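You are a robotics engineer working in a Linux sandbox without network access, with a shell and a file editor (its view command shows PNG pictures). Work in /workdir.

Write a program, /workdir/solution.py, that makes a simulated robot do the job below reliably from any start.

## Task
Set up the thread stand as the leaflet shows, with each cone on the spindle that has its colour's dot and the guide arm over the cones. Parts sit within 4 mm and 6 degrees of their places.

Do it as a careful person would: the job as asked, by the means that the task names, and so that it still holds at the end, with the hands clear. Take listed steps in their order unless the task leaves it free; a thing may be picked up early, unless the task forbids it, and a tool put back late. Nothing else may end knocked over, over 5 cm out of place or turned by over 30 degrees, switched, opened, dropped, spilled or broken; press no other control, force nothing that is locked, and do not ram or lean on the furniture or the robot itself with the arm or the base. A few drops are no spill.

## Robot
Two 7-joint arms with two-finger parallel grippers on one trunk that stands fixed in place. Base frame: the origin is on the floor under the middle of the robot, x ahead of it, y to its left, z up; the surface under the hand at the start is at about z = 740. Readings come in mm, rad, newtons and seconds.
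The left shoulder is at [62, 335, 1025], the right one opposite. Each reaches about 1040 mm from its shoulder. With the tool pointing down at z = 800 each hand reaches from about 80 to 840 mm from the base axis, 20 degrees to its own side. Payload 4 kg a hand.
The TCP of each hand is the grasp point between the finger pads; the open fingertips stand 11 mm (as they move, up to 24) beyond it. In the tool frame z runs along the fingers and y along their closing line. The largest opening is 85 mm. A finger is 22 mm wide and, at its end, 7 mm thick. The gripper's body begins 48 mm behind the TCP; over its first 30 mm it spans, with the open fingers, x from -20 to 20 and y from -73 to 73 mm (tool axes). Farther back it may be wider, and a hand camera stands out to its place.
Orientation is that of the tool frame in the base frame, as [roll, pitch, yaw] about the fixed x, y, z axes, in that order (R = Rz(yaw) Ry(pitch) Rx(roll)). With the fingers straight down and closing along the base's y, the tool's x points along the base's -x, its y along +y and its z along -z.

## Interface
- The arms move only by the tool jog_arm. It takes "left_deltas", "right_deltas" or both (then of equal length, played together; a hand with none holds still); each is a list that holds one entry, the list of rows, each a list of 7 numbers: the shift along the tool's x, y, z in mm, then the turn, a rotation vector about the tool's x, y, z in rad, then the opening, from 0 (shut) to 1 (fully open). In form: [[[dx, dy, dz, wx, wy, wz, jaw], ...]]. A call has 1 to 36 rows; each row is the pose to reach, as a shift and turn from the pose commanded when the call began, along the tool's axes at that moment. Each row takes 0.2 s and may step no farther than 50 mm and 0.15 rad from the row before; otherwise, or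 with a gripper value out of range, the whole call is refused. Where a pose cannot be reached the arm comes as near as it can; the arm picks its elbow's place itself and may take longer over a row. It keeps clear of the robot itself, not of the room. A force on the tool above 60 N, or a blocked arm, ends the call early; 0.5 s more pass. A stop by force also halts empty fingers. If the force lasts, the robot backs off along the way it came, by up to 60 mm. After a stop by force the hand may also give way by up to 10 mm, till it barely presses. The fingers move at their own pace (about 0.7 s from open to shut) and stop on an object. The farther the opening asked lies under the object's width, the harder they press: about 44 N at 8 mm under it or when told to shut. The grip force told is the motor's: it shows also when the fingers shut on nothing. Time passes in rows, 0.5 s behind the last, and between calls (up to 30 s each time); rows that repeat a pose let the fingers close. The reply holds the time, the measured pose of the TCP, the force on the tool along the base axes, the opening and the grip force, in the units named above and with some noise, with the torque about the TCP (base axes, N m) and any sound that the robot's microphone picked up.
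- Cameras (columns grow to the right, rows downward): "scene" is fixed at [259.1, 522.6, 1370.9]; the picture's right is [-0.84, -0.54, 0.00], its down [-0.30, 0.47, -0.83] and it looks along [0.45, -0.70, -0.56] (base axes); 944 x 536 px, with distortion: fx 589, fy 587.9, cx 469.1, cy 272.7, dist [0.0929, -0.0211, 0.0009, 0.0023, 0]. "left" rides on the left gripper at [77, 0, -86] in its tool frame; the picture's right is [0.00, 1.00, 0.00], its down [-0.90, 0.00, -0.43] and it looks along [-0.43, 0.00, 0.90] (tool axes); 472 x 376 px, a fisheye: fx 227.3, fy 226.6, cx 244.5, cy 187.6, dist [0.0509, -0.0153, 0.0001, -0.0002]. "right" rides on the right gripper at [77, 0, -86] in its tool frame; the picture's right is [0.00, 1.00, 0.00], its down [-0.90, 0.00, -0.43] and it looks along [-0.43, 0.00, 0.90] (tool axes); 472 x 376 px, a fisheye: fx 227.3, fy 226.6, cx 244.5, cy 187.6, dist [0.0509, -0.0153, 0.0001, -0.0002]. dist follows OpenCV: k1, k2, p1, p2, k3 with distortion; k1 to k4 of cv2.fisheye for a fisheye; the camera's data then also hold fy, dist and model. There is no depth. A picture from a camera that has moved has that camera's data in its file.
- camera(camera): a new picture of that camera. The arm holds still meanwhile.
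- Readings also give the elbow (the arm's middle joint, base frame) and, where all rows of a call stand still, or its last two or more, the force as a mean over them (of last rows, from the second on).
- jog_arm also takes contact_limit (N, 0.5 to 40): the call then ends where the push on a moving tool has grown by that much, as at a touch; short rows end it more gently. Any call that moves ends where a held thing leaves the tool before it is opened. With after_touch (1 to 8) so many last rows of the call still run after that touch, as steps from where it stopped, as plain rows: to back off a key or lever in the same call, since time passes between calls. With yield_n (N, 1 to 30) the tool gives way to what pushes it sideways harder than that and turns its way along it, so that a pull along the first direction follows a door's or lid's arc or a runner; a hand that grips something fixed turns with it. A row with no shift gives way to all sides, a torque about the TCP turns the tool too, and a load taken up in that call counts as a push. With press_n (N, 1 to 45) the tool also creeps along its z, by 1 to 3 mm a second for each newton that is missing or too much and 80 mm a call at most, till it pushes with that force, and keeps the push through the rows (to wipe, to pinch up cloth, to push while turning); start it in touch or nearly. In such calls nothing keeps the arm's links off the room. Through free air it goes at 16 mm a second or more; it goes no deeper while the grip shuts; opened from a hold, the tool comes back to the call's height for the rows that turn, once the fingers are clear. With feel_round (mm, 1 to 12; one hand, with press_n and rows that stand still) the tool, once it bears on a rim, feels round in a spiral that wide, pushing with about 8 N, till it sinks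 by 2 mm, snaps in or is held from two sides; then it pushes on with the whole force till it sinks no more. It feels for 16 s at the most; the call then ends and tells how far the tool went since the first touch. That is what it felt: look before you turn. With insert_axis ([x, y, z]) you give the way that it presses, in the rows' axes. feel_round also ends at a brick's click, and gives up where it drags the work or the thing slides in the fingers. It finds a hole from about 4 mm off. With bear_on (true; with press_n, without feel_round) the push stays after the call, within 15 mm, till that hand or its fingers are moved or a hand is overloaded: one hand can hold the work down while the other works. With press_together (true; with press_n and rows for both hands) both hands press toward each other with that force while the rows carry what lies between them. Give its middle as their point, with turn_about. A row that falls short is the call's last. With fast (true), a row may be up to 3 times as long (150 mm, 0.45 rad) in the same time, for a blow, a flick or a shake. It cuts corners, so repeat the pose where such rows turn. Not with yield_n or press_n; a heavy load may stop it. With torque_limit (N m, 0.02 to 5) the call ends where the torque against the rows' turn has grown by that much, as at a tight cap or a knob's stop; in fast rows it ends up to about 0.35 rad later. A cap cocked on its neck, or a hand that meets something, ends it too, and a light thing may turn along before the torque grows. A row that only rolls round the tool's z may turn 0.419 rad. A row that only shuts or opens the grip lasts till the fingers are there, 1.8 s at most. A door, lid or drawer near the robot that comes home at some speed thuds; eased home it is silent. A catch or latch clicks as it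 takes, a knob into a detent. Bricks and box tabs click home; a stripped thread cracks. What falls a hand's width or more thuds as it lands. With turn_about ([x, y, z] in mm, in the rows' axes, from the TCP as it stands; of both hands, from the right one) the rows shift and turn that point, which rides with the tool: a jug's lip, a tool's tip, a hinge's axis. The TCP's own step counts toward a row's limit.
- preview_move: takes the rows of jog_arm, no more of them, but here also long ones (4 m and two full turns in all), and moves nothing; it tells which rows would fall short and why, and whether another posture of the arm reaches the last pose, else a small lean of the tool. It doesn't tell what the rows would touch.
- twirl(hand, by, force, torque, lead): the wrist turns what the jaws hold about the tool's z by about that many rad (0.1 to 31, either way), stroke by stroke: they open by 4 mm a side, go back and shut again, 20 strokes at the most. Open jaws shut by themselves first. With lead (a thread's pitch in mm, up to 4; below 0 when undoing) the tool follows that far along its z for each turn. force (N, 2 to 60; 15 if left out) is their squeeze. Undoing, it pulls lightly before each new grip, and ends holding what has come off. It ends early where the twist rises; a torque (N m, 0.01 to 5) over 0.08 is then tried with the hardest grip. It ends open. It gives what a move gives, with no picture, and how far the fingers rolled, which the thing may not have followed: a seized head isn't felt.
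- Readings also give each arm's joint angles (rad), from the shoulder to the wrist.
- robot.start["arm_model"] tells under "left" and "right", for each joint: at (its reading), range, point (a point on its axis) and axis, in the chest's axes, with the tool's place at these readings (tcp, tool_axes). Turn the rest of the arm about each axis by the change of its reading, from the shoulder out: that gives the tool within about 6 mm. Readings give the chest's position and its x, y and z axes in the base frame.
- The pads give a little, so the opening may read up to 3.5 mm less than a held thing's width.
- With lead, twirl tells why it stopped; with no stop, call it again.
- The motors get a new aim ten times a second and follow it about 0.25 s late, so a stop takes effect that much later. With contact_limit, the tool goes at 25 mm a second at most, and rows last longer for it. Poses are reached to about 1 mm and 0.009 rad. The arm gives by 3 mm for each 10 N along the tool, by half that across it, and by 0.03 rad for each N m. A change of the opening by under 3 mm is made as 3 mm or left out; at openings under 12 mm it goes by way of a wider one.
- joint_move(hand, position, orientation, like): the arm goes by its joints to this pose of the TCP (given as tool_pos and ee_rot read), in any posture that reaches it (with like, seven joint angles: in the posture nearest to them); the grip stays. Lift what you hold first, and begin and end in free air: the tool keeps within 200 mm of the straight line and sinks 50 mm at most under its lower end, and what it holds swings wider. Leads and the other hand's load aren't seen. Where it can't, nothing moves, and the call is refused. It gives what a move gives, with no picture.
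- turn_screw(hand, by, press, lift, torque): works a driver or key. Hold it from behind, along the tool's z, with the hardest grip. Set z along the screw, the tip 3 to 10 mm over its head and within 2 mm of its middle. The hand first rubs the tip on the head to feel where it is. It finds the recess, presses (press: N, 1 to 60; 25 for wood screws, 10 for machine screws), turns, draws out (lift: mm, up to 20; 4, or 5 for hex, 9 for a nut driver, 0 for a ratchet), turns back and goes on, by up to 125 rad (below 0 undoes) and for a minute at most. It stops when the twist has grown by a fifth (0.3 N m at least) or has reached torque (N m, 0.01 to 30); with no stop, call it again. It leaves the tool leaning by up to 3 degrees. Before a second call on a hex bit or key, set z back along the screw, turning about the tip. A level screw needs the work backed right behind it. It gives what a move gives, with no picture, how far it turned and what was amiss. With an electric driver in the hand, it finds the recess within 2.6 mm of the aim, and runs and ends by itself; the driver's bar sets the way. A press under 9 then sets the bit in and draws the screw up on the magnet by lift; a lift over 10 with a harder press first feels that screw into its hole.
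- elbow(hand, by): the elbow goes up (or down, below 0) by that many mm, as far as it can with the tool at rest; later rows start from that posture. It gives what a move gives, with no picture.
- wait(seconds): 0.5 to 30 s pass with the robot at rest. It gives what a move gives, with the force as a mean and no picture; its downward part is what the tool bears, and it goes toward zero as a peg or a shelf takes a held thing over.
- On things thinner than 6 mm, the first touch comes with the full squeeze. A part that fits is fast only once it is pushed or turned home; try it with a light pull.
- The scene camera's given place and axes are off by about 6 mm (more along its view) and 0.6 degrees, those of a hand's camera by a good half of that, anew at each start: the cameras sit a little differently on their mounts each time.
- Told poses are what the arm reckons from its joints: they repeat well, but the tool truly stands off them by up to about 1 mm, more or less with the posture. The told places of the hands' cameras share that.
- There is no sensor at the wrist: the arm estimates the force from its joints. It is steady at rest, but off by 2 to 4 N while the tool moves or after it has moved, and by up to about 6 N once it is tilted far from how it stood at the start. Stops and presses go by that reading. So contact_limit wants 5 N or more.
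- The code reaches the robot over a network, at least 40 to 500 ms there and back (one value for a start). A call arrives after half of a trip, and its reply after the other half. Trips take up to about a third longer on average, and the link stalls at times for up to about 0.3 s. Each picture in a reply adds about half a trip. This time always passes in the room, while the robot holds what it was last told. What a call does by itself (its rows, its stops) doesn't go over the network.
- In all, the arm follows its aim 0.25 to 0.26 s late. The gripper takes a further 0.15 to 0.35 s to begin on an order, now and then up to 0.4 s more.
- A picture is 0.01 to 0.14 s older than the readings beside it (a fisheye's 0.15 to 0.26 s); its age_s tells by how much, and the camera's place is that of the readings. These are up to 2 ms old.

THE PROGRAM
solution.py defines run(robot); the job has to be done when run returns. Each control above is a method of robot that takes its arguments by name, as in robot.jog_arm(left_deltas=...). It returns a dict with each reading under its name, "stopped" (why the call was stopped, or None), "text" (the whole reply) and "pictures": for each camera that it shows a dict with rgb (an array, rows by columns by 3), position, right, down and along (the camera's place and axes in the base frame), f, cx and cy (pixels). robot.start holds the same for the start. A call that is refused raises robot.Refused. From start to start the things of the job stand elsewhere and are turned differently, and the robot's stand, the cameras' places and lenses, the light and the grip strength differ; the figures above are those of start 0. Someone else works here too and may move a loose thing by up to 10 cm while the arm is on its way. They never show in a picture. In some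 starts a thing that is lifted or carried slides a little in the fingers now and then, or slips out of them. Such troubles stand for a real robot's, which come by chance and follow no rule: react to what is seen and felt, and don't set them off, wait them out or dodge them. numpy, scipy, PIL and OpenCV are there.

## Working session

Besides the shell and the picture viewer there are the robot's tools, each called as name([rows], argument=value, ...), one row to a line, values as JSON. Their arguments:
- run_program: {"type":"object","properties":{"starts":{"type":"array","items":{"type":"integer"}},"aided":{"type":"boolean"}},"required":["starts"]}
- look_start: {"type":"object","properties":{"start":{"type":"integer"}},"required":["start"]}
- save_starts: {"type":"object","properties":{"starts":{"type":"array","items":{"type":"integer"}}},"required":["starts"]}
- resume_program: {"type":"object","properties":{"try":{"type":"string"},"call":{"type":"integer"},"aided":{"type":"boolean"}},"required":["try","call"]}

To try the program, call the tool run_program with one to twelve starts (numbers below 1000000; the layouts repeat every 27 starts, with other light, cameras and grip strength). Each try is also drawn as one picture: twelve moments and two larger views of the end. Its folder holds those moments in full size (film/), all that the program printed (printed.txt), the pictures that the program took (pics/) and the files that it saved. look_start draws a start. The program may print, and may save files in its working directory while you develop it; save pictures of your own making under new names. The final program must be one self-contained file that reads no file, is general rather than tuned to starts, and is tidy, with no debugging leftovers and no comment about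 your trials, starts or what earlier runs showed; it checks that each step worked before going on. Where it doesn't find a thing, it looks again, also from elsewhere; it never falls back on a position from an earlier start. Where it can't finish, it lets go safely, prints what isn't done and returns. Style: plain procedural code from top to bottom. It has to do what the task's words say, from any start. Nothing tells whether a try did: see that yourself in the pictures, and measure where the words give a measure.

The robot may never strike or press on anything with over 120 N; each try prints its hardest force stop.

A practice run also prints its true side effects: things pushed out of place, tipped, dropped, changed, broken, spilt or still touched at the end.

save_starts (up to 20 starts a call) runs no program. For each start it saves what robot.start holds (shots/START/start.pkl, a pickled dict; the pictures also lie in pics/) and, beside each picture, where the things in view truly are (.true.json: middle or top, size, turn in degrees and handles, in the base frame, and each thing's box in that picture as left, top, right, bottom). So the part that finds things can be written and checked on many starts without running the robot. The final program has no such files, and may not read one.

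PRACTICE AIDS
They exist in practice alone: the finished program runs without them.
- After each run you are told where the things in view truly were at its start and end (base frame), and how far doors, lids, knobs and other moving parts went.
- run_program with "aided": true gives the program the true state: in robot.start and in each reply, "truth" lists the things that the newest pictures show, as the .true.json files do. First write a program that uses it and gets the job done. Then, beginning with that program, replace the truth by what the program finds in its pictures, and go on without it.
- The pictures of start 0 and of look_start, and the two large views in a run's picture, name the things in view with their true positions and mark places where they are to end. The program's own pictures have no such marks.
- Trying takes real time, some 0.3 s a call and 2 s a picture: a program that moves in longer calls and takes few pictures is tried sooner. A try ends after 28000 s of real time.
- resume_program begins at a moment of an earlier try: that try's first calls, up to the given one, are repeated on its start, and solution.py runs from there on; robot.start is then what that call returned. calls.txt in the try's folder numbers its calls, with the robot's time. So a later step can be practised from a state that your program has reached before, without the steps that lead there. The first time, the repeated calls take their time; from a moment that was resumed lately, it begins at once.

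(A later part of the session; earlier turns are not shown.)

```bash
cd /workdir && cat p2_vision.py
```

```text
# ---------------------------------------------------------------- pictures

# How each hand camera sits off its told place: a shift and a turn in the camera's axes.
MOUNTS = {hand: np.zeros(6) for hand in HANDS}
MOUNT_SLACK = np.array([4.0, 4.0, 5.0, 0.4, 0.4, 0.4])
VIEW_SLACK = np.array([0.5, 0.5, 0.5, 0.06, 0.06, 0.06])
SIDE_VIEW_SLACK = np.array([1.5, 1.5, 1.5, 0.25, 0.25, 0.25])
ON_TABLE = np.array([15.0, 15.0, 0.2, 0.02, 0.02, 10.0])
FIXED = np.full(6, 1e-3)
SEEN_ON_TABLE = np.array([6.0, 6.0, 0.7, 0.05, 0.05, 5.0])
SEEN_IN_HAND = np.array([3.0, 0.8, 3.0, 0.7, 3.0, 0.7])
SEEN_STAND = np.array([3.0, 3.0, 0.8, 0.08, 0.08, 1.0])
SEEN_ON_STAND = np.array([1.0, 1.0, 2.0, 0.8, 0.8, 2.0])
SEEN_IN_SOCKET = np.array([0.6, 0.6, 0.3, 0.7, 0.7, 0.7])


def ramp(values, low, high):
    return np.clip((values - low) / (high - low), 0, 1).astype(np.float32)


def tone_maps(image):
    """For each pixel, how much it looks like wood, like each thread colour, or colourless."""
    logs = np.log(cv2.GaussianBlur(image, (0, 0), 0.6) + 10)
    red, blue = logs[..., 0] - logs[..., 1], logs[..., 2] - logs[..., 1]
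    wood = (red > 0.25) & (red < 0.55) & (blue < -0.45) & (blue > -0.9)
    level = 115.0
    if wood.sum() > 3000:
        red = red - np.clip(np.median(red[wood]) - 0.39, -0.07, 0.07)
        blue = blue - np.clip(np.median(blue[wood]) + 0.63, -0.07, 0.07)
        level = float(np.median(image[..., 1][wood]))
    tinted = ramp(-red - 0.65 * blue - 0.1 * (image[..., 0] > 247), 0.14, 0.28)
    yellow = tinted * ramp(-blue + red, 0.6, 0.85)
    pink = ramp(red + blue, 0.22, 0.4)
    rest = (1 - tinted) * (1 - pink)
    warm = ramp(red - blue, 0.42, 0.66)
    return {
        "pink": pink,
        "green": tinted - yellow,
        "yellow": yellow,
        "wood": rest * warm * ramp(-red, -0.72, -0.6),
        "plain": rest * (1 - warm),
        "light": image[..., 1] / level,
        "red": red,
        "blue": blue,
    }


def aim_view(view, own=0.0):
    """Sets a view's place from its told place, its camera's mount and its own small error."""
    off = MOUNTS[view["hand"]] + own
    position, axes = view["told"]
    view["p"], view["R"] = position + axes @ off[:3], axes @ turned(off[3:])


def make_view(picture, hand, tool, others=()):
    """A hand camera's picture with its lens, its colour maps and the mask of its free pixels."""
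    axes = Rotation.from_matrix(np.column_stack([picture["right"], picture["down"], picture["along"]])).as_matrix()
    image = picture["rgb"].astype(np.float32)
    view = {
        "hand": hand,
        "image": image,
        "told": (np.array(picture["position"], float), axes),
        "focal": np.array([picture["f"], picture["fy"]]),
        "centre": np.array([picture["cx"], picture["cy"]]),
        "lens": np.array(picture["dist"], float),
        "maps": tone_maps(image),
        "others": list(others),
    }
    aim_view(view)
    free = (cv2.blur(image.max(2), (5, 5)) > 7).astype(np.uint8)
    free = cv2.erode(free, np.ones((7, 7), np.uint8), borderValue=0)
    fingers = np.zeros_like(free)
    for body in finger_bodies(tool["gap"]):
        points = np.vstack([body, (body[:, None] + body[None]).reshape(-1, 3) / 2])
        pixels = project(view, to_world(tool, points))
        cv2.fillConvexPoly(fingers, cv2.convexHull(pixels.round().astype(np.int32)), 1)
    spread = 5 if MOUNTS[hand].any() else 21
    view["free"] = (free > cv2.dilate(fingers, np.ones((spread, spread), np.uint8))).astype(np.float32)
    return view


def project(view, points):
    local = (points - view["p"]) @ view["R"]
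    across = np.hypot(local[..., 0], local[..., 1]) + 1e-9
    angle = np.arctan2(across, local[..., 2])
    k, square = view["lens"], np.minimum(angle, 1.4) ** 2
    bent = angle * (1 + square * (k[0] + square * (k[1] + square * (k[2] + square * k[3]))))
    return local[..., :2] * (bent / across)[..., None] * view["focal"] + view["centre"]


def pick(image, pixels, method=cv2.INTER_LINEAR):
    """An image's values at an array of pixels, 0 outside it."""
    if pixels.size == 0:
        return np.zeros(pixels.shape[:-1] + image.shape[2:], np.float32)
    grid = pixels.astype(np.float32).reshape(len(pixels), -1, 2)
    return cv2.remap(image, grid, None, method).reshape(pixels.shape[:-1] + image.shape[2:])


def in_sight(view, points, blockers, margin=2.0):
    seen = pick(view["free"], project(view, points)) > 0.9
    for blocker in list(blockers) + view["others"]:
        if seen.any():
            seen[seen] = ~hidden_by(blocker, view["p"], points[seen], margin)
    return seen


def edges_in_view(view, thing, which, blockers):
    """The points of a thing's outline or marks that a view shows, with their outward normals in it."""
    rows = thing["shape"][which]
    toward = to_local(thing, view["p"]) - rows[:, :3]
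    rows = rows[((toward * rows[:, 9:12]).sum(1) > 0) != ((toward * rows[:, 12:15]).sum(1) > 0)]
    points = to_world(thing, rows[:, :3])
    outward = rows[:, 6:9] @ thing["R"].T
    seen = in_sight(view, points, [b for b in blockers if b is not thing and b is not thing.get("was")])
    if which == "outline":
        behind = points + 0.6 * outward
        seen &= ~hidden_by(thing, view["p"], view["p"] + 2 * (behind - view["p"]), -0.1)
    elif len(thing["shape"]["bodies"]) > 1:
        seen &= ~hidden_by(thing, view["p"], points, -0.5)
    rows, points, outward = rows[seen], points[seen], outward[seen]
    pixels = project(view, points)
    along = project(view, points + 0.5 * rows[:, 3:6] @ thing["R"].T) - pixels
    normals = along[:, ::-1] * [1, -1] / (np.linalg.norm(along, axis=1, keepdims=True) + 1e-9)
    normals *= np.sign((normals * (project(view, points + 0.5 * outward) - pixels)).sum(1))[:, None]
    return rows, pixels, normals


def rim_depth(thing, view):
    """How many pixels inside its outline a thing shows its colour: thread has a sheen at its rim."""
    return 8.0 * view["focal"][0] / np.linalg.norm(thing["p"] - view["p"]) if thing["kind"] == "cone" else 1.5


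def match_edges(view, thing, which, blockers, reach):
    """Seeks each edge point along its normal. Returns the points, where they show, normals and weights."""
    rows, pixels, normals = edges_in_view(view, thing, which, blockers)
    steps = np.arange(-reach - 2, reach + 2.01, 0.5)
    line = pixels[:, None] + steps[:, None] * normals[:, None]
    aside = 0.7 * (normals[:, ::-1] * [1, -1])[:, None]
    colours = sum(pick(view["image"], line + side * aside, cv2.INTER_CUBIC) for side in (-1, 0, 1)) / 3
    change = colours[:, 2:] - colours[:, :-2]
    slope = np.linalg.norm(change, axis=2)
    inner = slope[:, 3:-3]
    strength = inner / (colours[:, 4:-4].mean(2) + 40)
    strength *= (inner >= slope[:, 2:-4]) & (inner >= slope[:, 4:-2]) & (pick(view["free"], line[:, 4:-4]) > 0.9)
    if which == "outline":
        tone = pick(view["maps"][thing["tone"]], line)
        on_wood = pick(view["maps"]["wood"], line[:, -6:]).max(1, keepdims=True)
        inside = pick(view["maps"][thing["tone"]], line[:, 4:-4] - rim_depth(thing, view) * normals[:, None])
        strength *= (0.15 + np.maximum(tone[:, :-8], inside)) * (1.15 - tone[:, 8:] * (0.3 + 0.6 * on_wood))
    else:
        darkest = colours.min(2)
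        strength *= (darkest[:, 5:-3] - darkest[:, 3:-5]) * rows[:, 15:] >= 0
    ranked = np.sqrt(strength) * np.exp(-0.5 * (steps[4:-4] / reach) ** 2)
    best, every = ranked.argmax(1), np.arange(len(rows))
    before, peak, after = (slope[every, best + k] for k in (2, 3, 4))
    offsets = steps[best + 4] + 0.25 * (after - before) / np.maximum(2 * peak - before - after, 1e-3)
    weights = ramp(strength[every, best], 0.03, 0.15)
    return rows[:, :3], pixels + np.clip(offsets, -reach, reach)[:, None] * normals, normals, weights


def refine(things, views, blockers=(), reaches=(5, 3, 2, 1.5), calibrate=False):
    """Fits the poses of things, and the small errors of the views, to the edges in the pictures.

    A thing's slack tells how far it may shift and turn, along the axes and about the origin of its
    pivot. Afterwards it tells how many of its edge points are shown, and what share of them fit.
    """
    starts = [(t["p"].copy(), t["R"].copy(), t.get("pivot") or {"p": t["p"].copy(), "R": np.eye(3)}) for t in things]
    slack = [t.get("slack", ON_TABLE) for t in things] + [v.get("slack", VIEW_SLACK) for v in views]
    slack = np.concatenate(slack + [MOUNT_SLACK if calibrate else FIXED] * 2)
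    state = np.zeros(len(slack))
    blocks = state.reshape(-1, 6)
    blockers = [b for b in blockers if not any(b is t or b is t.get("was") for t in things)] + list(things)

    def settle():
        for thing, (p, R, pivot), block in zip(things, starts, blocks):
            turn = turned(pivot["R"] @ block[3:])
            thing["p"], thing["R"] = pivot["p"] + pivot["R"] @ block[:3] + turn @ (p - pivot["p"]), turn @ R
        for view, block in zip(views, blocks[len(things):]):
            aim_view(view, block + blocks[HANDS.index(view["hand"]) - 2])

    settle()
    for reach in reaches:
        matches = []
        for i, thing in enumerate(things):
            for j, view in enumerate(views):
                found = [match_edges(view, thing, which, blockers, reach) for which in ("outline", "marks")]
                matches.append((i, j, *(np.concatenate(column) for column in zip(*found))))
        for _ in range(4):
            matrix, vector = np.diag(slack ** -2.0), -state / slack ** 2
            tally = np.zeros((len(things), 2))
            for i, j, local, targets, normals, weights in matches:
                view, pivot = views[j], starts[i][2]
                points = to_world(things[i], local)
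                pixels = project(view, points)
                errors = ((targets - pixels) * normals).sum(1)
                pull = np.stack([((project(view, points + 0.1 * e) - pixels) * normals).sum(1) * 10 for e in np.eye(3)], 1)
                of_thing = np.hstack([pull @ pivot["R"], np.radians(np.cross(points - pivot["p"], pull)) @ pivot["R"]])
                of_view = -np.hstack([pull @ view["R"], np.radians(np.cross(points - view["p"], pull)) @ view["R"]])
                rates = np.hstack([of_thing, of_view, of_view])
                firsts = (6 * i, 6 * (len(things) + j), len(state) - 12 + 6 * HANDS.index(view["hand"]))
                index = np.concatenate([np.arange(first, first + 6) for first in firsts])
                trust = weights / (1 + (errors / (0.3 * reach)) ** 2)
                matrix[np.ix_(index, index)] += rates.T @ (rates * trust[:, None])
                vector[index] += rates.T @ (errors * trust)
                tally[i] += ((np.abs(errors) < 0.9) & (weights > 0.2)).sum(), len(errors)
            state += np.linalg.solve(matrix, vector)
            settle()
    for thing, (good, count) in zip(things, tally):
        thing.update(fit=good / max(count, 1), shown=int(count))
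    if calibrate:
        for hand, block in zip(HANDS, blocks[-2:]):
            MOUNTS[hand] = MOUNTS[hand] + block


def best_fit(things, views, blockers):
    """Copies of some things that are fitted to the views, from farther off if the near fit is poor."""
    best, most = None, -1.0
    for reaches in ((3, 2, 1.5), (7, 4, 2.5, 1.5), (14, 9, 5, 3, 2, 1.5)):
        trials = [dict(thing, was=thing.get("was", thing)) for thing in things]
        refine(trials, views, blockers, reaches)
        merit = np.mean([trial["fit"] for trial in trials])
        if merit > most + 0.02:
            best, most = trials, merit
        if most > 0.88:
            break
    return best


# ---------------------------------------------------------------- finding things on the table

CELL = 2.5
MAP_X = np.arange(230.0, 1100.0, CELL)
MAP_Y = np.arange(-780.0, 680.0, CELL)

# How each kind can rest: its tilt, the height of its origin, of its middle, and the yaws to try.
RESTS = {
    "stand": [(np.eye(3), 0.0, PLATE_TOP, range(0, 180, 4))],
    "dish": [(np.eye(3), 0.0, 7.0, [0])],
    "holder": [(np.eye(3), 0.0, 21.0, [0]), (spin("y", 96.4), 16.5, 15.0, range(0, 360, 20))],
    "cone": [(np.eye(3), 0.0, 50.0, [0]), (spin("y", 95.2), 27.3, 22.0, range(0, 360, 10))],
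    "mast": [(spin("y", 90), 6.0, 8.0, range(0, 180, 3))],
    "guide": [(np.eye(3), 0.0, 7.0, range(0, 360, 4))],
}


def top_map(views, tone, height, xs=MAP_X, ys=MAP_Y):
    """The mean of a colour map over the views on a level plane, and which cells any view shows."""
    points = np.stack([*np.meshgrid(xs, ys, indexing="ij"), np.full((len(xs), len(ys)), TABLE + height)], -1)
    total, weights, most = (np.zeros(points.shape[:2], np.float32) for _ in range(3))
    for view in views:
        pixels, way = project(view, points), points - view["p"]
        steep = -way[..., 2] / np.linalg.norm(way, axis=2)
        weight = pick(view["free"], pixels) * (steep > 0.4) * (steep ** 3).astype(np.float32)
        values = pick(view["maps"][tone], pixels)
        total += weight * values
        weights += weight
        most = np.maximum(most, values * (weight > 0.02))
    return total / (weights + 1e-4), weights > 0.02, most


def footprint(shape, R, size):
    """The cells that a shape covers from above, with its origin in the middle."""
    cover = np.zeros((2 * size + 1, 2 * size + 1), np.uint8)
    for body in shape["bodies"]:
        corners = ((body @ R.T)[:, 1::-1] / CELL + size) * 16
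        cv2.fillConvexPoly(cover, cv2.convexHull(corners.round().astype(np.int32)), 1, shift=4)
    return cover


def likely_places(kind, tone, views, rest, count, near=None, radius=0.0):
    """Poses at which the kind's footprint matches the colour map best."""
    tilt, height, middle, yaws = rest
    shape, xs, ys = SHAPES[kind], MAP_X, MAP_Y
    if near is not None:
        xs, ys = (axis[np.abs(axis - c) < radius + shape["radius"] + 20] for axis, c in zip((xs, ys), near))
    if min(len(xs), len(ys)) < 4:
        return []
    values, seen, _ = top_map(views, tone, middle, xs, ys)
    values = np.where(seen, values, 0.4).astype(np.float32)
    size = int(shape["radius"] / CELL) + 8
    best, best_yaw = np.full(values.shape, -1.0), np.zeros(values.shape)
    for yaw in yaws:
        cover = footprint(shape, spin("z", yaw) @ tilt, size)
        core = cv2.erode(cover, np.ones((2, 2), np.uint8))
        rim = cv2.dilate(cover, np.ones((11, 11), np.uint8)) - cv2.dilate(cover, np.ones((3, 3), np.uint8))
        score = cv2.filter2D(values, -1, (core / core.sum() - rim / rim.sum()).astype(np.float32))
        best_yaw[score > best] = yaw
        best = np.maximum(best, score)
    if near is not None:
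        best[np.hypot(xs[:, None] - near[0], ys[None] - near[1]) > radius] = -1
    places = []
    while len(places) < count and best.max() > 0.25:
        i, j = np.unravel_index(best.argmax(), best.shape)
        places.append(make_thing(kind, [xs[i], ys[j], TABLE + height], spin("z", best_yaw[i, j]) @ tilt, tone))
        best[np.hypot(xs[:, None] - xs[i], ys[None] - ys[j]) < 30] = -1
    return places


def outline_score(thing, views, blockers=()):
    """The share of a thing's visible outline that has its colour inside and wood outside."""
    scores = []
    for view in views:
        _, pixels, normals = edges_in_view(view, thing, "outline", blockers)
        depth = rim_depth(thing, view)
        inside = np.maximum(*(pick(view["maps"][thing["tone"]], pixels - k * depth * normals) for k in (1, 1.7)))
        outside = pick(view["maps"]["wood"], pixels + 2.0 * normals)
        scores.append(inside * outside)
    scores = np.concatenate(scores)
    return float(scores.sum() / (len(scores) + 8))


def tone_at(views, tone, points, blockers=()):
    """The median of a colour map at some points over the views that show them; nan if none does."""
    values = [pick(v["maps"][tone], project(v, points[in_sight(v, points, blockers)])) for v in views]
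    values = np.concatenate(values)
    return float(np.median(values)) if len(values) else np.nan


def dot_tones(stand, views, blockers=()):
    """For each spindle, how much its dot shows of each thread colour."""
    hues = np.array([[0.85, 0.5], [-0.95, -0.3], [0.3, -0.95]])
    spots = [to_world(stand, lathe([(2.5, PLATE_TOP)], x, DOT_Y, 6)) for x in SPINDLE_X]
    seen = [[tone_at(views, "red", spot, blockers) - 0.03, tone_at(views, "blue", spot, blockers) + 0.08] for spot in spots]
    return np.nan_to_num(seen) @ hues.T


# Points well inside each kind, and the brightness of the colourless kinds against the wood's.
CORES = {
    "dish": lathe([(15, 6)], sides=8),
    "holder": lathe([(7, 38), (6, 21)], sides=6),
    "cone": lathe([(8, 30), (8, 55), (8, 80)], sides=4),
    "mast": box((0,), (0,), range(-90, 91, 20)),
    "guide": box((-60, -40, -20, 0, 20, 40, 60), (BAR_Y,), (4,)),
}
BRIGHTNESS = {"dish": (0.45, 1.9), "holder": (1.0, 9.0), "mast": (0.65, 9.0), "guide": (0.0, 0.85)}


def core_of(thing):
    """Points that show a thing's own colour; the mast's sides mirror the table, so they lie high."""
    return to_world(thing, CORES[thing["kind"]]) + UP * {"mast": 5.5, "guide": 3.0}.get(thing["kind"], 0.0)


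def vanished(thing, view, blockers):
    """Whether a view shows bare wood where a thing should be."""
    core = core_of(thing)
    seen = in_sight(view, core, [blocker for blocker in blockers if blocker is not thing], 5.0)
    return (pick(view["maps"]["wood"], project(view, core[seen])) > 0.6).sum() > 0.55 * len(core)


def find(kind, tone, views, blockers=(), count=1, near=None, radius=0.0):
    """The best matches for a kind of thing resting on the table, the best first."""
    found = []
    for rest in RESTS[kind]:
        for thing in likely_places(kind, tone, views, rest, count + 3, near, radius):
            if kind == "stand":
                other = dict(thing, R=thing["R"] @ spin("z", 180))
                thing = max((thing, other), key=lambda t: dot_tones(t, views).max(1).sum())
            refine([thing], views, blockers, reaches=(8, 5, 3, 2))
            thing["score"] = outline_score(thing, views, blockers)
            low, high = BRIGHTNESS.get(kind, (None, None))
            if low is not None and not low < tone_at(views, "light", core_of(thing), blockers) < high:
                continue
            if thing["score"] > 0.55 and thing["fit"] > 0.5:
                found.append(thing)
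    chosen = []
    for thing in sorted(found, key=lambda t: -t["score"] - t["fit"]):
        skin = to_world(thing, thing["shape"]["skin"])
        if all(distance_to(other, skin) > -2 and np.linalg.norm(other["p"] - thing["p"]) > 20 for other in chosen + list(blockers)):
            chosen.append(thing)
    return chosen[:count]
```

```bash
cd /workdir && cat p3_motion.py
```

```text
# ---------------------------------------------------------------- the arms

UPPER_ARM, FOREARM, WRIST_TO_TCP = 421.0, 314.0, 309.5
LONGEST_REACH, MOST_BEND = 724.0, 111.0
CAMERA_AT = np.array([77.0, 0.0, -86.0])
BOWS = (0.0, 80.0, 160.0)
SIDE = {"left": 1.0, "right": -1.0}

# Per hand: the commanded pose with its unwound heading and opening, the shoulder, the load.
ARMS = {}
# The newest readings, the things on the table and the height map of everything else.
WORLD = {}


class Trouble(Exception):
    """A step did not go as planned."""


def other_hand(hand):
    return "right" if hand == "left" else "left"


def wrapped(degrees):
    return (degrees + 180.0) % 360.0 - 180.0


def tool_axes(heading, lean):
    """The tool pointing down with its camera toward a heading, and leaning that way."""
    return spin("z", heading) @ spin("y", -lean) @ np.diag([1.0, -1.0, -1.0])


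def heading_of(R):
    return float(np.degrees(np.arctan2(R[0, 1], -R[1, 1])))


def bearing(hand, p):
    way = p - ARMS[hand]["shoulder"]
    return float(np.degrees(np.arctan2(way[1], way[0])))


def pose_for(hand, p, R):
    """A pose with its heading unwound to the turn that the wrist can make there."""
    ahead = bearing(hand, p)
    return {"p": np.array(p, float), "R": R, "heading": ahead + wrapped(heading_of(R) - ahead)}


def shifted(pose, way):
    return {"p": pose["p"] + way, "R": pose["R"], "heading": pose["heading"]}


def measured(hand):
    """The hand as the newest readings tell it."""
    reply = WORLD["reply"]
    R = Rotation.from_euler("xyz", reply[hand + "_ee_rot"]).as_matrix()
    heading, gap = ARMS[hand]["heading"], reply[hand + "_finger_gap"]
    return {
        "p": np.array(reply[hand + "_tool_pos"], float),
        "R": R,
        "heading": heading + wrapped(heading_of(R) - heading),
        "gap": gap,
        "shape": hand_shape(gap),
    }


def wake_up(robot):
    WORLD.update(reply=robot.start, loose=[], placed=[], unsure=[], failed=[], stand=None, heights=None, lost_at=None, in_doubt=False)
    WORLD["scene camera"] = np.array(robot.start["pictures"]["scene"]["position"])
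    for hand in HANDS:
        shoulder = np.add(robot.start["chest position"], robot.start["arm_model"][hand]["point"][0]) * [1, 1, 0]
        shoulder[2] = robot.start["chest position"][2]
        heading = -180.0 * SIDE[hand] * np.sign(robot.start[hand + "_joint angles"][6])
        ARMS[hand] = {"heading": heading, "opening": 85.0, "shoulder": shoulder, "load": None}
        adopt_pose(hand)


def adopt_pose(hand):
    now = measured(hand)
    ARMS[hand].update(p=now["p"], R=now["R"], heading=now["heading"])


def rows_for(hand, poses, opening):
    """The rows of jog_arm that lead through some poses."""
    arm, rows, last = ARMS[hand], [], np.zeros(3)
    for pose in poses:
        turn = Rotation.from_matrix(arm["R"].T @ pose["R"]).as_rotvec()
        size = np.linalg.norm(turn)
        if size > 1e-6:
            turn = min((turn, turn * (1 - 2 * np.pi / size)), key=lambda t: np.linalg.norm(t - last))
        rows.append([float(x) for x in (*(arm["R"].T @ (pose["p"] - arm["p"])), *turn, np.clip(opening / 85.0, 0, 1))])
        last = turn
    return rows


def follow(robot, hand, poses, opening=None, rest=1, **options):
    """Moves a hand through closely spaced poses. Returns why it was stopped, or None."""
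    arm = ARMS[hand]
    if opening is not None:
        arm["opening"] = opening
    poses = list(poses) + [poses[-1]] * rest
    while poses:
        count = 1
        while count < min(36, len(poses)) and np.linalg.norm(turn_of(arm["R"].T @ poses[count]["R"])) < 120:
            count += 1
        rows, goal, poses = rows_for(hand, poses[:count], arm["opening"]), poses[count - 1], poses[count:]
        WORLD["reply"] = robot.jog_arm(**{hand + "_deltas": [rows]}, **options)
        arm.update(p=goal["p"], R=goal["R"], heading=goal["heading"])
        stopped = WORLD["reply"]["stopped"]
        if stopped or "out of reach" in WORLD["reply"]["text"] or np.linalg.norm(measured(hand)["p"] - goal["p"]) > 15:
            adopt_pose(hand)
            return stopped or "the arm fell short"
    return None


def sweep(a, b, step=42.0, turn=6.5, ease=True):
    """Closely spaced poses from a to b, turning about the vertical by the change of heading."""
    yaw = b["heading"] - a["heading"]
    rest = turn_of(a["R"].T @ spin("z", -yaw) @ b["R"])
    span = max(np.linalg.norm(b["p"] - a["p"]) / step, (abs(yaw) + 0.6 * np.linalg.norm(rest)) / turn, np.linalg.norm(rest) / turn)
    count = int(np.ceil(span * (1.25 if ease else 1.0) + (1.0 if ease and span > 0.1 else 1e-6)))
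    shares = np.arange(1, count + 1) / count
    if ease:
        shares = 0.6 * shares + 0.2 * (1 - np.cos(np.pi * shares))
    return [
        {
            "p": a["p"] + s * (b["p"] - a["p"]),
            "R": spin("z", s * yaw) @ a["R"] @ turned(s * rest),
            "heading": a["heading"] + s * yaw,
        }
        for s in shares
    ]


def nudge(robot, hand, way, opening=None, rest=1, step=42.0, **options):
    """A straight move by so many mm in the base frame."""
    arm = ARMS[hand]
    return follow(robot, hand, sweep(arm, shifted(arm, way), step, ease=not options), opening, rest, **options)


def settle_at(robot, hand, pose, point):
    """Corrects the commanded pose till a point of the tool frame is where a nearby pose has it."""
    arm = ARMS[hand]
    for attempt in range(4):
        now = measured(hand)
        way, turn = to_world(pose, point) - to_world(now, point), pose["R"] @ now["R"].T
        if np.linalg.norm(turn_of(turn)) < (0.7 if attempt else 0.3):
            turn = np.eye(3)
            if np.linalg.norm(way[:2]) < 0.4 and abs(way[2]) < 1.5:
                return
        R = turn @ arm["R"]
        goal = {"p": to_world(arm, point) + way - R @ point, "R": R, "heading": arm["heading"] + wrapped(heading_of(R) - arm["heading"])}
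        insist(follow(robot, hand, sweep(arm, goal, 15.0, 3.0), rest=2))


def insist(stopped):
    if stopped:
        raise Trouble(stopped)


def set_opening(robot, hand, opening):
    return follow(robot, hand, [shifted(ARMS[hand], 0.0)], opening, rest=2)


def arm_at(hand, p, R):
    """For a tool pose: the way from shoulder to wrist, the forearm with the elbow up, and the elbow's axis."""
    way = p - WRIST_TO_TCP * R[:, 2] - ARMS[hand]["shoulder"]
    length, level = np.linalg.norm(way), np.hypot(way[0], way[1])
    slope = np.arctan2(way[2], level) - np.arccos(np.clip((length ** 2 + FOREARM ** 2 - UPPER_ARM ** 2) / (2 * length * FOREARM), -1, 1))
    c, s = way[:2] / level
    return way, np.array([c * np.cos(slope), s * np.cos(slope), np.sin(slope)]), np.array([-s, c, 0.0])


def strain(hand, p, R):
    """How awkward a pose is for the arm with its elbow up: 0 is easy, inf is out of reach."""
    way, forearm, lateral = arm_at(hand, p, R)
    length, bend = np.linalg.norm(way), angle_between(forearm, R[:, 2])
    if not 270 < length < LONGEST_REACH or bend > MOST_BEND:
        return np.inf
    roll = abs(np.degrees(np.arctan2(R[:, 2] @ lateral, R[:, 2] @ np.cross(lateral, forearm))))
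    twist = abs(np.degrees(np.arctan2(forearm @ R[:, 1], forearm @ R[:, 0])))
    swing = abs(wrapped(heading_of(R) - bearing(hand, p)))
    headroom = np.linalg.norm(ARMS[hand]["shoulder"] + way - FOREARM * forearm - WORLD["scene camera"])
    if swing > 168 or headroom < 120:
        return np.inf
    excess = [(length - 690) / 25, (330 - length) / 30, (32 - bend) / 14, (bend - 95) / 12, (roll - 70) / 45]
    excess += [(twist - 130) / 20, (swing - 130) / 25, (220 - headroom) / 40]
    return float((np.maximum(excess, 0) ** 2).sum() + (swing / 200) ** 2 + ((length - 520) / 350) ** 2)


def arm_line(hand, pose):
    """Points along the middle of an arm, from its shoulder to its palm."""
    way, forearm, _ = arm_at(hand, pose["p"], pose["R"])
    shoulder = ARMS[hand]["shoulder"]
    joints = [shoulder, shoulder + way - FOREARM * forearm, shoulder + way, pose["p"] - 100.0 * pose["R"][:, 2]]
    return np.vstack([np.linspace(a, b, 8) for a, b in zip(joints, joints[1:])])


def within_reach(hand, pose, least=0.0):
    """The pose, drawn toward the shoulder by so much, and farther if the arm is too short for it."""
    inward = np.cross(UP, arm_at(hand, pose["p"], pose["R"])[2])
    for back in least + np.arange(0.0, 160.0, 4.0):
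        way, forearm, _ = arm_at(hand, pose["p"] + back * inward, pose["R"])
        if np.linalg.norm(way) < LONGEST_REACH + 2 and angle_between(forearm, pose["R"][:, 2]) < MOST_BEND + 1:
            break
    return shifted(pose, back * inward)


def carried(pose, load):
    """The held thing as it stands when the tool has a pose."""
    return dict(load["thing"], p=to_world(pose, load["p"]), R=pose["R"] @ load["R"], was=load["thing"])


def hold_of(pose, thing):
    """A thing's pose in the frame of the tool."""
    return {"thing": thing.get("was", thing), "p": to_local(pose, thing["p"]), "R": pose["R"].T @ thing["R"]}


def tool_for(hand, load, p, R):
    """The tool pose that gives a held thing a pose."""
    axes = R @ load["R"].T
    return pose_for(hand, p - axes @ load["p"], axes)


def things_about():
    stand = WORLD["stand"]
    return WORLD["loose"] + WORLD["placed"] + ([stand] if stand else [])


def all_parts():
    return WORLD["loose"] + WORLD["placed"] + [arm["load"]["thing"] for arm in ARMS.values() if arm["load"]]


def hand_and_load(hand):
    now, load = measured(hand), ARMS[hand]["load"]
    return [now] + ([carried(now, load)] if load else [])


def obstacles_for(hand):
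    return things_about() + WORLD["unsure"] + hand_and_load(other_hand(hand))


def clearance(body, obstacles, horizon=30.0):
    """The least distance of a hand or thing from some things and from what the height map holds."""
    skin = to_world(body, body["shape"]["skin"])
    least = horizon
    if WORLD["heights"] is not None:
        i = np.clip((skin[:, 0] - MAP_X[0]) / CELL, 0, len(MAP_X) - 1).astype(int)
        j = np.clip((skin[:, 1] - MAP_Y[0]) / CELL, 0, len(MAP_Y) - 1).astype(int)
        heights = WORLD["heights"][i, j]
        least = min(least, np.where(heights > 0, skin[:, 2] - TABLE - heights + 10, horizon).min())
    low, high = skin.min(0) - horizon, skin.max(0) + horizon
    for thing in obstacles:
        points = to_world(thing, thing["shape"]["skin"])
        if least > 0 and (points.max(0) > low).all() and (points.min(0) < high).all():
            least = distance_to(body, points, distance_to(thing, skin, least))
    return least


def room_at(pose, opening, load, obstacles):
    """The clearance of a hand and its load at a pose, the table included."""
    bodies = [dict(pose, shape=hand_shape(opening))] + ([carried(pose, load)] if load else [])
    above = min(to_world(body, body["shape"]["skin"])[:, 2].min() for body in bodies) - TABLE
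    return min([above] + [clearance(body, obstacles) for body in bodies])


def bowed(hand, poses, bow):
    """Poses within reach, drawn toward the shoulder by up to so much in the middle of their row."""
    return [within_reach(hand, pose, bow * np.sin(np.pi * (k + 1) / len(poses))) for k, pose in enumerate(poses)]


def joined(poses):
    """The poses after the first, with more between them where a step is too long for a row."""
    return [pose for a, b in zip(poses, poses[1:]) for pose in sweep(a, b, 47.0, 8.0, False)]


def route(hand, start, goal, opening, load, obstacles, margin=20.0, bow=0.0):
    """Poses that lead up, across and down to a goal, at the lowest height that is clear. None if none is.

    An empty hand crosses above the height of a cone, in case one has been moved into its way.
    """
    for rise in (0, 20, 40, 60, 85, 110, 140, 180, 230, 290):
        height = max(start["p"][2], goal["p"][2], TABLE if load else TABLE + 155.0) + rise
        first, last = (shifted(end, UP * (height - end["p"][2])) for end in (start, goal))
        checks = [within_reach(hand, first)] + bowed(hand, sweep(first, last, 22.0, 10.0, False), bow)
        if any(room_at(pose, opening, load, obstacles) < margin for pose in checks):
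            continue
        up, down = (sweep(a, b) if abs(a["p"][2] - b["p"][2]) > 0.5 else [] for a, b in ((start, first), (last, goal)))
        for pose, drawn in zip(up + down, bowed(hand, up + down, 0.0)):
            if (drawn["p"] != pose["p"]).any() and room_at(drawn, opening, load, obstacles) < 4.0:
                return None
        return joined([start] + bowed(hand, up, 0.0) + bowed(hand, sweep(first, last), bow) + bowed(hand, down, 0.0) + [goal])
    return None


def feasible(robot, hand, poses):
    """Whether the arm, from its present posture, can follow a path."""
    keep = np.unique(np.linspace(0, len(poses) - 1, min(len(poses), 36)).round().astype(int))
    try:
        reply = robot.preview_move(**{hand + "_deltas": [rows_for(hand, [poses[k] for k in keep], ARMS[hand]["opening"])]})
    except robot.Refused:
        return False
    return "would fall short" not in reply["text"] or "would fall short: none" in reply["text"]


def travel(robot, hand, goal, opening=None, margin=20.0):
    """Takes a hand, with what it holds, to a pose by a way that is clear and within reach."""
    arm = ARMS[hand]
    width = measured(hand)["gap"] if opening is None else opening
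    for bow in BOWS:
        path = route(hand, arm, goal, width, arm["load"], obstacles_for(hand), margin, bow)
        if path and feasible(robot, hand, path):
            return insist(follow(robot, hand, path, opening))
    raise Trouble(f"no clear way for the {hand} hand")


def photograph(robot, hand):
    picture = robot.camera(camera=hand)["pictures"][hand]
    return make_view(picture, hand, measured(hand), hand_and_load(other_hand(hand))[:1])


def park_pose(hand):
    return pose_for(hand, [450.0, 400.0 * SIDE[hand], 1030.0], tool_axes(0, 0))


def park(robot, hand):
    """Takes a hand out of the way and gives its arm an easy posture. Returns whether it had to move."""
    arm, goal = ARMS[hand], park_pose(hand)
    away = np.linalg.norm(arm["p"] - goal["p"]) > 5 or np.linalg.norm(turn_of(arm["R"] @ goal["R"].T)) > 3
    if away:
        try:
            travel(robot, hand, goal, 85.0)
        except Trouble:
            if arm["p"][2] < 1000:
                raise
    joints = WORLD["reply"][hand + "_joint angles"]
    if joints[5] < 0.3 or abs(joints[2]) > 0.7 or abs(joints[4]) > 1.0 or np.linalg.norm(arm["p"] - goal["p"]) > 5:
        angles = Rotation.from_matrix(goal["R"]).as_euler("xyz")
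        easy = [-0.18, 0.25, 0.0, 1.65, 0.0, 1.25, -0.18]
        WORLD["reply"] = robot.joint_move(hand=hand, position=goal["p"].tolist(), orientation=angles.tolist(), like=easy)
        arm["heading"] = goal["heading"]
        adopt_pose(hand)
    return away
```

```bash
cd /workdir && cat p4_survey.py p5_plan.py
```

```text
# ---------------------------------------------------------------- looking over the table


def photograph_from(robot, hand, options):
    """Takes a picture from the cheapest of some (cost, pose) that the hand gets to. None if it can't."""
    previews = 0
    for cost, pose in sorted(options, key=lambda option: option[0])[:40]:
        if cost > 7 or previews > 4 or room_at(pose, 85.0, None, obstacles_for(hand)) < 20:
            continue
        path = route(hand, ARMS[hand], pose, 85.0, None, obstacles_for(hand))
        previews += 1
        if path and feasible(robot, hand, path):
            follow(robot, hand, path, 85.0)
            return photograph(robot, hand)
    return None


def look_from(robot, hand, point, heading, height, leans=(10, 20, 0, 30)):
    """Takes a picture of a point from above, with the camera toward a heading. None if it can't."""
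    options = []
    inward = -spin("z", bearing(hand, point))[:, 0]
    for (rank, lean), back in itertools.product(enumerate(leans), (0, 40, 80, 120, 170)):
        R = tool_axes(heading, lean)
        eye, along = R @ CAMERA_AT, R @ [-0.5, 0.0, 0.87]
        p = point + along * (TABLE + height + eye[2] - point[2]) / along[2] - eye + back * inward
        options.append((strain(hand, p, R) + 0.2 * rank + back / 60, pose_for(hand, p, R)))
    return photograph_from(robot, hand, options)


def look_across(robot, hand, points, blockers, known):
    """Takes a slanting picture of some points, across the headings along which they were seen already."""
    options, centre = [], points.mean(0)
    other_arm = arm_line(other_hand(hand), ARMS[other_hand(hand)])
    for heading, dip, distance in itertools.product(range(0, 360, 15), (32, 42, 55), (230, 290, 370)):
        eye = centre - distance * spin("z", heading) @ spin("y", dip)[:, 0]
        poses = []
        for lean, askew in itertools.product((85 - dip, 100 - dip), (-25, 0, 25)):
            R = tool_axes(heading + askew, lean)
            poses.append((strain(hand, eye - R @ CAMERA_AT, R) + abs(askew) / 100, pose_for(hand, eye - R @ CAMERA_AT, R)))
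        cost, pose = min(poses, key=lambda option: option[0])
        apart = np.linalg.norm(arm_line(hand, pose)[:, None] - other_arm, axis=2).min()
        if cost < 5 and apart > 160:
            cost += max(220 - apart, 0) / 40
            cost += 8 * np.any([hidden_by(blocker, eye, points, 4.0) for blocker in blockers], 0).mean()
            cost += sum(2 * np.cos(np.radians(heading - other)) ** 2 for other in known)
            options.append((cost + (distance - 230) / 150 + (dip - 32) / 30, pose))
    return photograph_from(robot, hand, options)


def sweep_table(robot):
    """Pictures of the whole work area from both hands, which end parked."""
    views = []
    for hand in HANDS:
        for x, y, heading, lean in ((520, 340, -90, 0), (650, 380, 0, 18), (450, 400, 0, 0)):
            pose = pose_for(hand, [x, y * SIDE[hand], 1030.0], tool_axes(heading * SIDE[hand], lean))
            travel(robot, hand, pose, 85.0)
            views.append(photograph(robot, hand))
        park(robot, hand)
    for hand in HANDS:
        for x, y, heading, lean in ((640, 90, 0, 18), (400, 70, 0, 0)):
            pose = pose_for(hand, [x, y * SIDE[hand], 1030.0], tool_axes(heading * SIDE[hand], lean))
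            travel(robot, hand, pose, 85.0)
            views.append(photograph(robot, hand))
        park(robot, hand)
    return views


def calibrate(robot, views):
    """Finds the stand, and from all sides of it learns how the hand cameras sit on their mounts."""
    for view in views:
        view["slack"] = MOUNT_SLACK
    found = find("stand", "plain", views)
    if not found:
        raise Trouble("the stand is not to be seen")
    stand, close = found[0], []
    for hand in HANDS:
        centre = to_world(stand, [0, 0, PLATE_TOP])
        for turn, leans in ((70, (15, 5, 25)), (0, (25, 15, 35)), (-70, (15, 25, 5)), (-140, (0, -10, 10, -20))):
            close.append(look_from(robot, hand, centre, bearing(hand, centre) + turn * SIDE[hand], 190, leans))
        park(robot, hand)
    for view in views:
        del view["slack"]
    views += [view for view in close if view]
    refine([stand], views, reaches=(12, 8, 5, 3), calibrate=True)
    WORLD["stand"] = stand


def missed_parts():
    """The kind, tone and number of the parts whose place is not known."""
    counts = [(kind, tone, n - sum((t["kind"], t["tone"]) == (kind, tone) for t in all_parts())) for kind, tone, n in KIT]
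    return [entry for entry in counts if entry[2] > 0]


def find_parts(views, near=None):
    """Adds to the loose parts those that are still missed and that the views show."""
    for kind, tone, count in missed_parts():
        WORLD["loose"] += find(kind, tone, views, things_about(), count, near, 260.0)


def lose(thing):
    """Forgets where a thing is, and notes where to begin the search for it."""
    WORLD["lost_at"] = thing["p"]
    for group in ("loose", "placed"):
        WORLD[group] = [t for t in WORLD[group] if t is not thing]


def drop_vanished(view, blockers):
    for thing in [t for t in WORLD["loose"] if vanished(t, view, blockers)]:
        print(f"A {thing['kind']} is no longer where it was.")
        lose(thing)


def map_table(views):
    """Notes where the table is bare, and how high the other things on it may stand."""
    masked = []
    for view in views:
        cover = np.zeros(view["free"].shape, np.uint8)
        for thing in things_about() + view["others"]:
            for body in thing["shape"]["bodies"]:
                points = to_world(thing, body)
                if ((points - view["p"]) @ view["R"][:, 2]).min() > 0:
                    cv2.fillConvexPoly(cover, cv2.convexHull(project(view, points).round().astype(np.int32)), 1)
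        masked.append(dict(view, free=view["free"] * (1 - cv2.dilate(cover, np.ones((9, 9), np.uint8)))))
    _, seen, wood = top_map(masked, "wood", 0.0)
    covered = seen & (wood < 0.5) & (np.cumsum(wood > 0.5, 0) > 8)
    covered = cv2.morphologyEx(covered.astype(np.uint8), cv2.MORPH_OPEN, np.ones((5, 5), np.uint8))
    solid = cv2.morphologyEx(covered, cv2.MORPH_CLOSE, np.ones((21, 21), np.uint8))
    broad = cv2.morphologyEx(solid, cv2.MORPH_OPEN, np.ones((15, 45), np.uint8))
    leaning = np.zeros(broad.shape, np.float32)
    for i in range(1, len(leaning)):
        goes_on = (broad[i] > 0) | ((leaning[i - 1] > 0) & ((solid[i] > 0) | ~seen[i]))
        leaning[i] = goes_on * np.minimum(leaning[i - 1] + 1.9 * CELL, 300.0)
    _, labels = cv2.connectedComponents((leaning > 0).astype(np.uint8))
    leaning *= np.isin(labels, labels[MAP_X > 950])
    WORLD["heights"] = cv2.dilate(np.maximum(np.float32(60.0) * covered, leaning), np.ones((5, 5), np.uint8))
    WORLD["bare"] = (np.cumsum(wood > 0.5, 0) > 8) & (WORLD["heights"] == 0)


def survey(robot):
    """Calibrates the cameras and finds the stand, its parts and what else stands on the table."""
    views = [make_view(robot.start["pictures"][h], h, measured(h), [measured(other_hand(h))]) for h in HANDS]
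    views += sweep_table(robot)
    calibrate(robot, views)
    find_parts(views)
    refine(things_about(), views, calibrate=True)
    map_table(views)
    tones = dot_tones(WORLD["stand"], views, WORLD["loose"])
    order = max(itertools.permutations(range(3)), key=lambda order: tones[range(3), order].sum())
    WORLD["dots"] = [COLOURS[k] for k in order]


def views_of(robot, point, turns, height=200.0):
    """Pictures of a place from several sides, taken by the nearer hand."""
    hand = min(HANDS, key=lambda h: np.linalg.norm(ARMS[h]["shoulder"] - point))
    park(robot, other_hand(hand))
    views = [look_from(robot, hand, point, bearing(hand, point) + turn * SIDE[hand], height) for turn in turns]
    return [view for view in views if view]


def search(robot):
    """Seeks the missed parts: first round the place where one was lost, then on the whole table."""
    near, views = WORLD["lost_at"], []
    if near is not None:
        near = np.r_[near[:2], TABLE]
        views = views_of(robot, near, (60, 0, -60))
        if views:
            find_parts(views, near)
    if missed_parts():
        views += sweep_table(robot) + views_of(robot, WORLD["stand"]["p"], (70, -70))
        for view in views:
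            drop_vanished(view, things_about())
        find_parts(views)
    WORLD["lost_at"] = None
    print("   found", [(t["kind"], *t["p"].round().tolist(), float(t["R"][2, 2].round(1)), round(t["score"], 2)) for t in WORLD["loose"][-1:]], missed_parts(), len(WORLD["spy"].log))  # dbg


# ---------------------------------------------------------------- choosing grasps

ROUND = ("dish", "holder", "cone")
PAD_HALF = 11.0
CAP_DEPTH = 23.0

# For each kind: the height of its origin when it is seated, and how far above that it comes free.
SEATS = {
    "dish": (PLATE_TOP, 70.0),
    "holder": (PLATE_TOP + 4.0, 66.0),
    "cone": (PLATE_TOP + 4.0, 66.0),
    "mast": (PLATE_TOP + MAST_HALF, 30.0),
    "guide": (PLATE_TOP + 2 * MAST_HALF - CAP_DEPTH, CAP_DEPTH),
}

# For each kind: its width where it is taken, the height of that place when it stands upright,
# and how far along its axis that place is when it lies.
GRIPS = {
    "dish": (58.0, 1.5, 0.0),
    "holder": (31.0, 20.0, 26.0),
    "cone": (43.0, 68.0, 60.0),
    "mast": (12.0, 0.0, 55.0),
    "guide": (22.0, 11.5, 0.0),
}

# The turns that leave each kind as good as it was.
SYMMETRIES = {kind: [spin("z", yaw) for yaw in range(0, 360, 15)] for kind in ROUND}
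SYMMETRIES["mast"] = [spin("z", yaw) @ spin("x", flip) for yaw in range(0, 360, 90) for flip in (0, 180)]
SYMMETRIES["guide"] = [np.eye(3)]


def seat_of(kind, slot):
    """Where a part belongs on the stand."""
    stand = WORLD["stand"]
    place = [SPINDLE_X[slot], SPINDLE_Y] if kind in ROUND else [0.0, SOCKET_Y]
    seat = make_thing(kind, to_world(stand, place + [SEATS[kind][0]]), stand["R"])
    masts = [t for t in WORLD["placed"] if t["kind"] == "mast"]
    if kind == "guide" and masts:
        seat["R"] = nearest_turn(masts[0], seat)
        seat["p"] = masts[0]["p"] + seat["R"][:, 2] * (MAST_HALF - CAP_DEPTH)
    return dict(seat, slot=slot, tone=WORLD["dots"][slot] if kind == "cone" else "plain")


def nearest_turn(goal, thing):
    """Of the ways to stand like the goal, the one that is nearest to how a thing stands."""
    if goal["kind"] in ROUND:
        across = np.cross(thing["R"][:, 2], goal["R"][:, 2])
        return turned(across / (np.linalg.norm(across) + 1e-9) * angle_between(thing["R"][:, 2], goal["R"][:, 2])) @ thing["R"]
    return max((goal["R"] @ turn for turn in SYMMETRIES[goal["kind"]]), key=lambda R: np.trace(R.T @ thing["R"]))


def lowest_of(thing):
    return min(to_world(thing, body)[:, 2].min() for body in thing["shape"]["bodies"])


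def highest_of(thing):
    return max(to_world(thing, body)[:, 2].max() for body in thing["shape"]["bodies"])


def grasp_pose(hand, thing, heading, lean):
    """The tool pose that takes a resting thing from a heading, with the pads well on it."""
    width, height, along = GRIPS[thing["kind"]]
    axis, floor = thing["R"][:, 2], lowest_of(thing)
    ahead = spin("z", heading)[:, 0] * (1.0 if lean >= 0 else -1.0)
    point, inset = thing["p"], PAD_HALF - 0.2 * abs(lean)
    if abs(axis[2]) < 0.7:
        point = point + axis * along * (-np.sign(axis @ ahead) if thing["kind"] == "mast" else 1.0)
        low, inset = max(point[2] - 12.0, floor + 1.5), 0.0
    elif thing["kind"] in ("dish", "guide"):
        low = floor + height
    else:
        inset = PAD_HALF - 0.1 * abs(lean)
        low = point[2] + axis[2] * height - inset * np.tan(np.radians(abs(lean)))
    R = tool_axes(heading, lean)
    corner = np.r_[(point - inset * ahead)[:2], low]
    return pose_for(hand, corner - R @ [-PAD_HALF if lean >= 0 else PAD_HALF, 0.0, finger_tip(width)], R)


def ways_to_take(thing):
    """The headings and leans from which a resting thing can be taken, each with its cost."""
    axis = thing["R"][:, 2]
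    if abs(axis[2]) < 0.7:
        first = np.degrees(np.arctan2(axis[1], axis[0]))
        return [(first + turn, lean, ((lean - 42) / 20) ** 2) for turn in (0, 180) for lean in (0, 15, 25, 35, 45, 55)]
    if thing["kind"] == "guide":
        first = np.degrees(np.arctan2(thing["R"][1, 0], thing["R"][0, 0]))
        leans = (-40, -30, -20, -10, 0, 10, 20, 27, 34, 41, 48)
        return [(first + turn, lean, ((lean - 8) / 35) ** 2) for turn in range(0, 360, 90) for lean in leans]
    return [(heading, lean, (lean / 35) ** 2) for heading in range(0, 360, 15) for lean in (0, 10, 18, 26, 33, 40)]


def rough_plans(thing, goal, hands=HANDS):
    """The ways to take a thing and bring it to a goal, the easiest for the arm first."""
    plans, rise = [], UP * (SEATS[thing["kind"]][1] + (45.0 if thing["kind"] == "mast" else 25.0))
    for hand in hands:
        strains = {}
        for heading, lean, cost in ways_to_take(thing):
            take = grasp_pose(hand, thing, heading, lean)
            cost += max(strain(hand, take["p"] + way, take["R"]) for way in (0.0, 60.0 * UP))
            load = hold_of(take, thing)
            for turn in SYMMETRIES[thing["kind"]] if cost < 9 else []:
                leave = tool_for(hand, load, goal["p"], goal["R"] @ turn)
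                if leave["R"][2, 2] > -0.25 or abs(leave["R"][2, 1]) > 0.3:
                    continue
                key = (hand, *np.round(leave["R"][:, [0, 2]].ravel(), 2), round(leave["p"][2]))
                if key not in strains:
                    strains[key] = max(strain(hand, leave["p"] + way, leave["R"]) for way in (0.0, rise))
                    strains[key] += 1.5 * sum(kind == thing["kind"] and h == hand and np.trace(R.T @ leave["R"]) > 2.85 for kind, h, R in WORLD["failed"])
                total = cost + strains[key] + abs(leave["heading"] - take["heading"]) / 300
                if total < 12:
                    plans.append({"cost": total, "hand": hand, "heading": heading, "lean": lean, "take": take, "leave": leave, "load": load, "key": key})
    return sorted(plans, key=lambda plan: plan["cost"])


def tightness(pose, width, obstacles, rises):
    """The cost of coming down to a pose among obstacles, and the opening to do it with."""
    options = []
    for slack, extra in ((16.0, 0.0), (9.0, 1.0)):
        bodies = [dict(shifted(pose, UP * rise), shape=hand_shape(width + slack)) for rise in rises]
        room = min(clearance(body, obstacles, 14.0) for body in bodies)
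        if lowest_of(bodies[0]) < TABLE + 1.0:
            room = 0.0
        options.append((extra + ((14.0 - room) / 6) ** 2 if room >= 2.5 else np.inf, width + slack))
        if room > 9:
            break
    return min(options)


def blind_spot(pose, goal):
    """Whether the cones hide the socket from a hand that brings the mast to it."""
    if goal["kind"] != "mast" or "slot" not in goal:
        return False
    eye, mouth = to_world(pose, CAMERA_AT) + 35.0 * UP, to_world(WORLD["stand"], [[0.0, SOCKET_Y, SOCKET_TOP]])
    return any(hidden_by(part, eye, mouth, 0.0)[0] for part in WORLD["placed"])


def make_plans(thing, goal, hands=HANDS, count=6):
    """The best few ways to take a thing and bring it to a goal without touching anything else."""
    width, obstacles = GRIPS[thing["kind"]][0], [t for t in things_about() if t is not thing and t is not thing.get("was")]
    known, plans = {}, []
    for plan in rough_plans(thing, goal, hands):
        if len(plans) >= count and plan["cost"] > plans[count - 1]["cost"]:
            break
        key = (plan["hand"], plan["heading"], plan["lean"])
        if key not in known:
            known[key] = tightness(plan["take"], width, obstacles, (0.0, 30.0))
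        if known[key][0] < np.inf and plan["key"] not in known:
            known[plan["key"]] = tightness(plan["leave"], width, obstacles, (0.0, 30.0, 60.0))
        if known[key][0] < np.inf and known[plan["key"]][0] < np.inf:
            (first, opening), (second, release) = known[key], known[plan["key"]]
            cost = plan["cost"] + first + second + 2.0 * blind_spot(plan["leave"], goal)
            plans.append(dict(plan, cost=cost, opening=opening, release=release, thing=thing, goal=goal))
            plans.sort(key=lambda plan: plan["cost"])
    return plans[:count]


def free_spots(thing, count=4):
    """The roomiest places on the table within easy reach, not counting one thing."""
    free = WORLD["bare"].astype(np.uint8)
    for other in [t for t in things_about() if t is not thing]:
        for body in other["shape"]["bodies"]:
            cells = (to_world(other, body)[:, 1::-1] - [MAP_Y[0], MAP_X[0]]) / CELL
            cv2.fillConvexPoly(free, cv2.convexHull(cells.round().astype(np.int32)), 0)
    room = np.minimum(cv2.distanceTransform(free, cv2.DIST_L2, 5) * CELL, thing["shape"]["radius"] + 60.0)
    merit = room - 0.15 * np.hypot(MAP_X[:, None] - 520.0, 0.4 * MAP_Y[None])
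    spots = []
    for _ in range(count):
        i, j = np.unravel_index(merit.argmax(), merit.shape)
        spots.append(np.array([MAP_X[i], MAP_Y[j]]))
        merit[np.hypot(MAP_X[:, None] - MAP_X[i], MAP_Y[None] - MAP_Y[j]) < 130] = -np.inf
    return spots


def relay_plans(thing, goal):
    """Ways to lay a thing down elsewhere, so that it can be taken from there to a goal."""
    kind, options = thing["kind"], []
    obstacles = [t for t in things_about() if t is not thing]
    middle = thing["shape"]["skin"].min(0) / 2 + thing["shape"]["skin"].max(0) / 2
    for spot, (tilt, height, _, yaws) in itertools.product(free_spots(thing), RESTS[kind]):
        for yaw in range(0, 360, 30) if len(yaws) > 1 else yaws:
            R = spin("z", yaw) @ tilt
            between = dict(thing, p=np.r_[spot - (R @ middle)[:2], TABLE + height], R=R, was=thing)
            if clearance(between, obstacles) > 20:
                legs = [rough_plans(between, goal), rough_plans(thing, between)]
                if all(legs):
                    options.append((legs[0][0]["cost"] + legs[1][0]["cost"], between))
    plans = []
    for _, between in sorted(options, key=lambda option: option[0])[:6]:
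        for onward in make_plans(between, goal, count=1):
            plans += [dict(plan, cost=plan["cost"] + onward["cost"] + 4.0) for plan in make_plans(thing, between, count=2)]
    return plans
```

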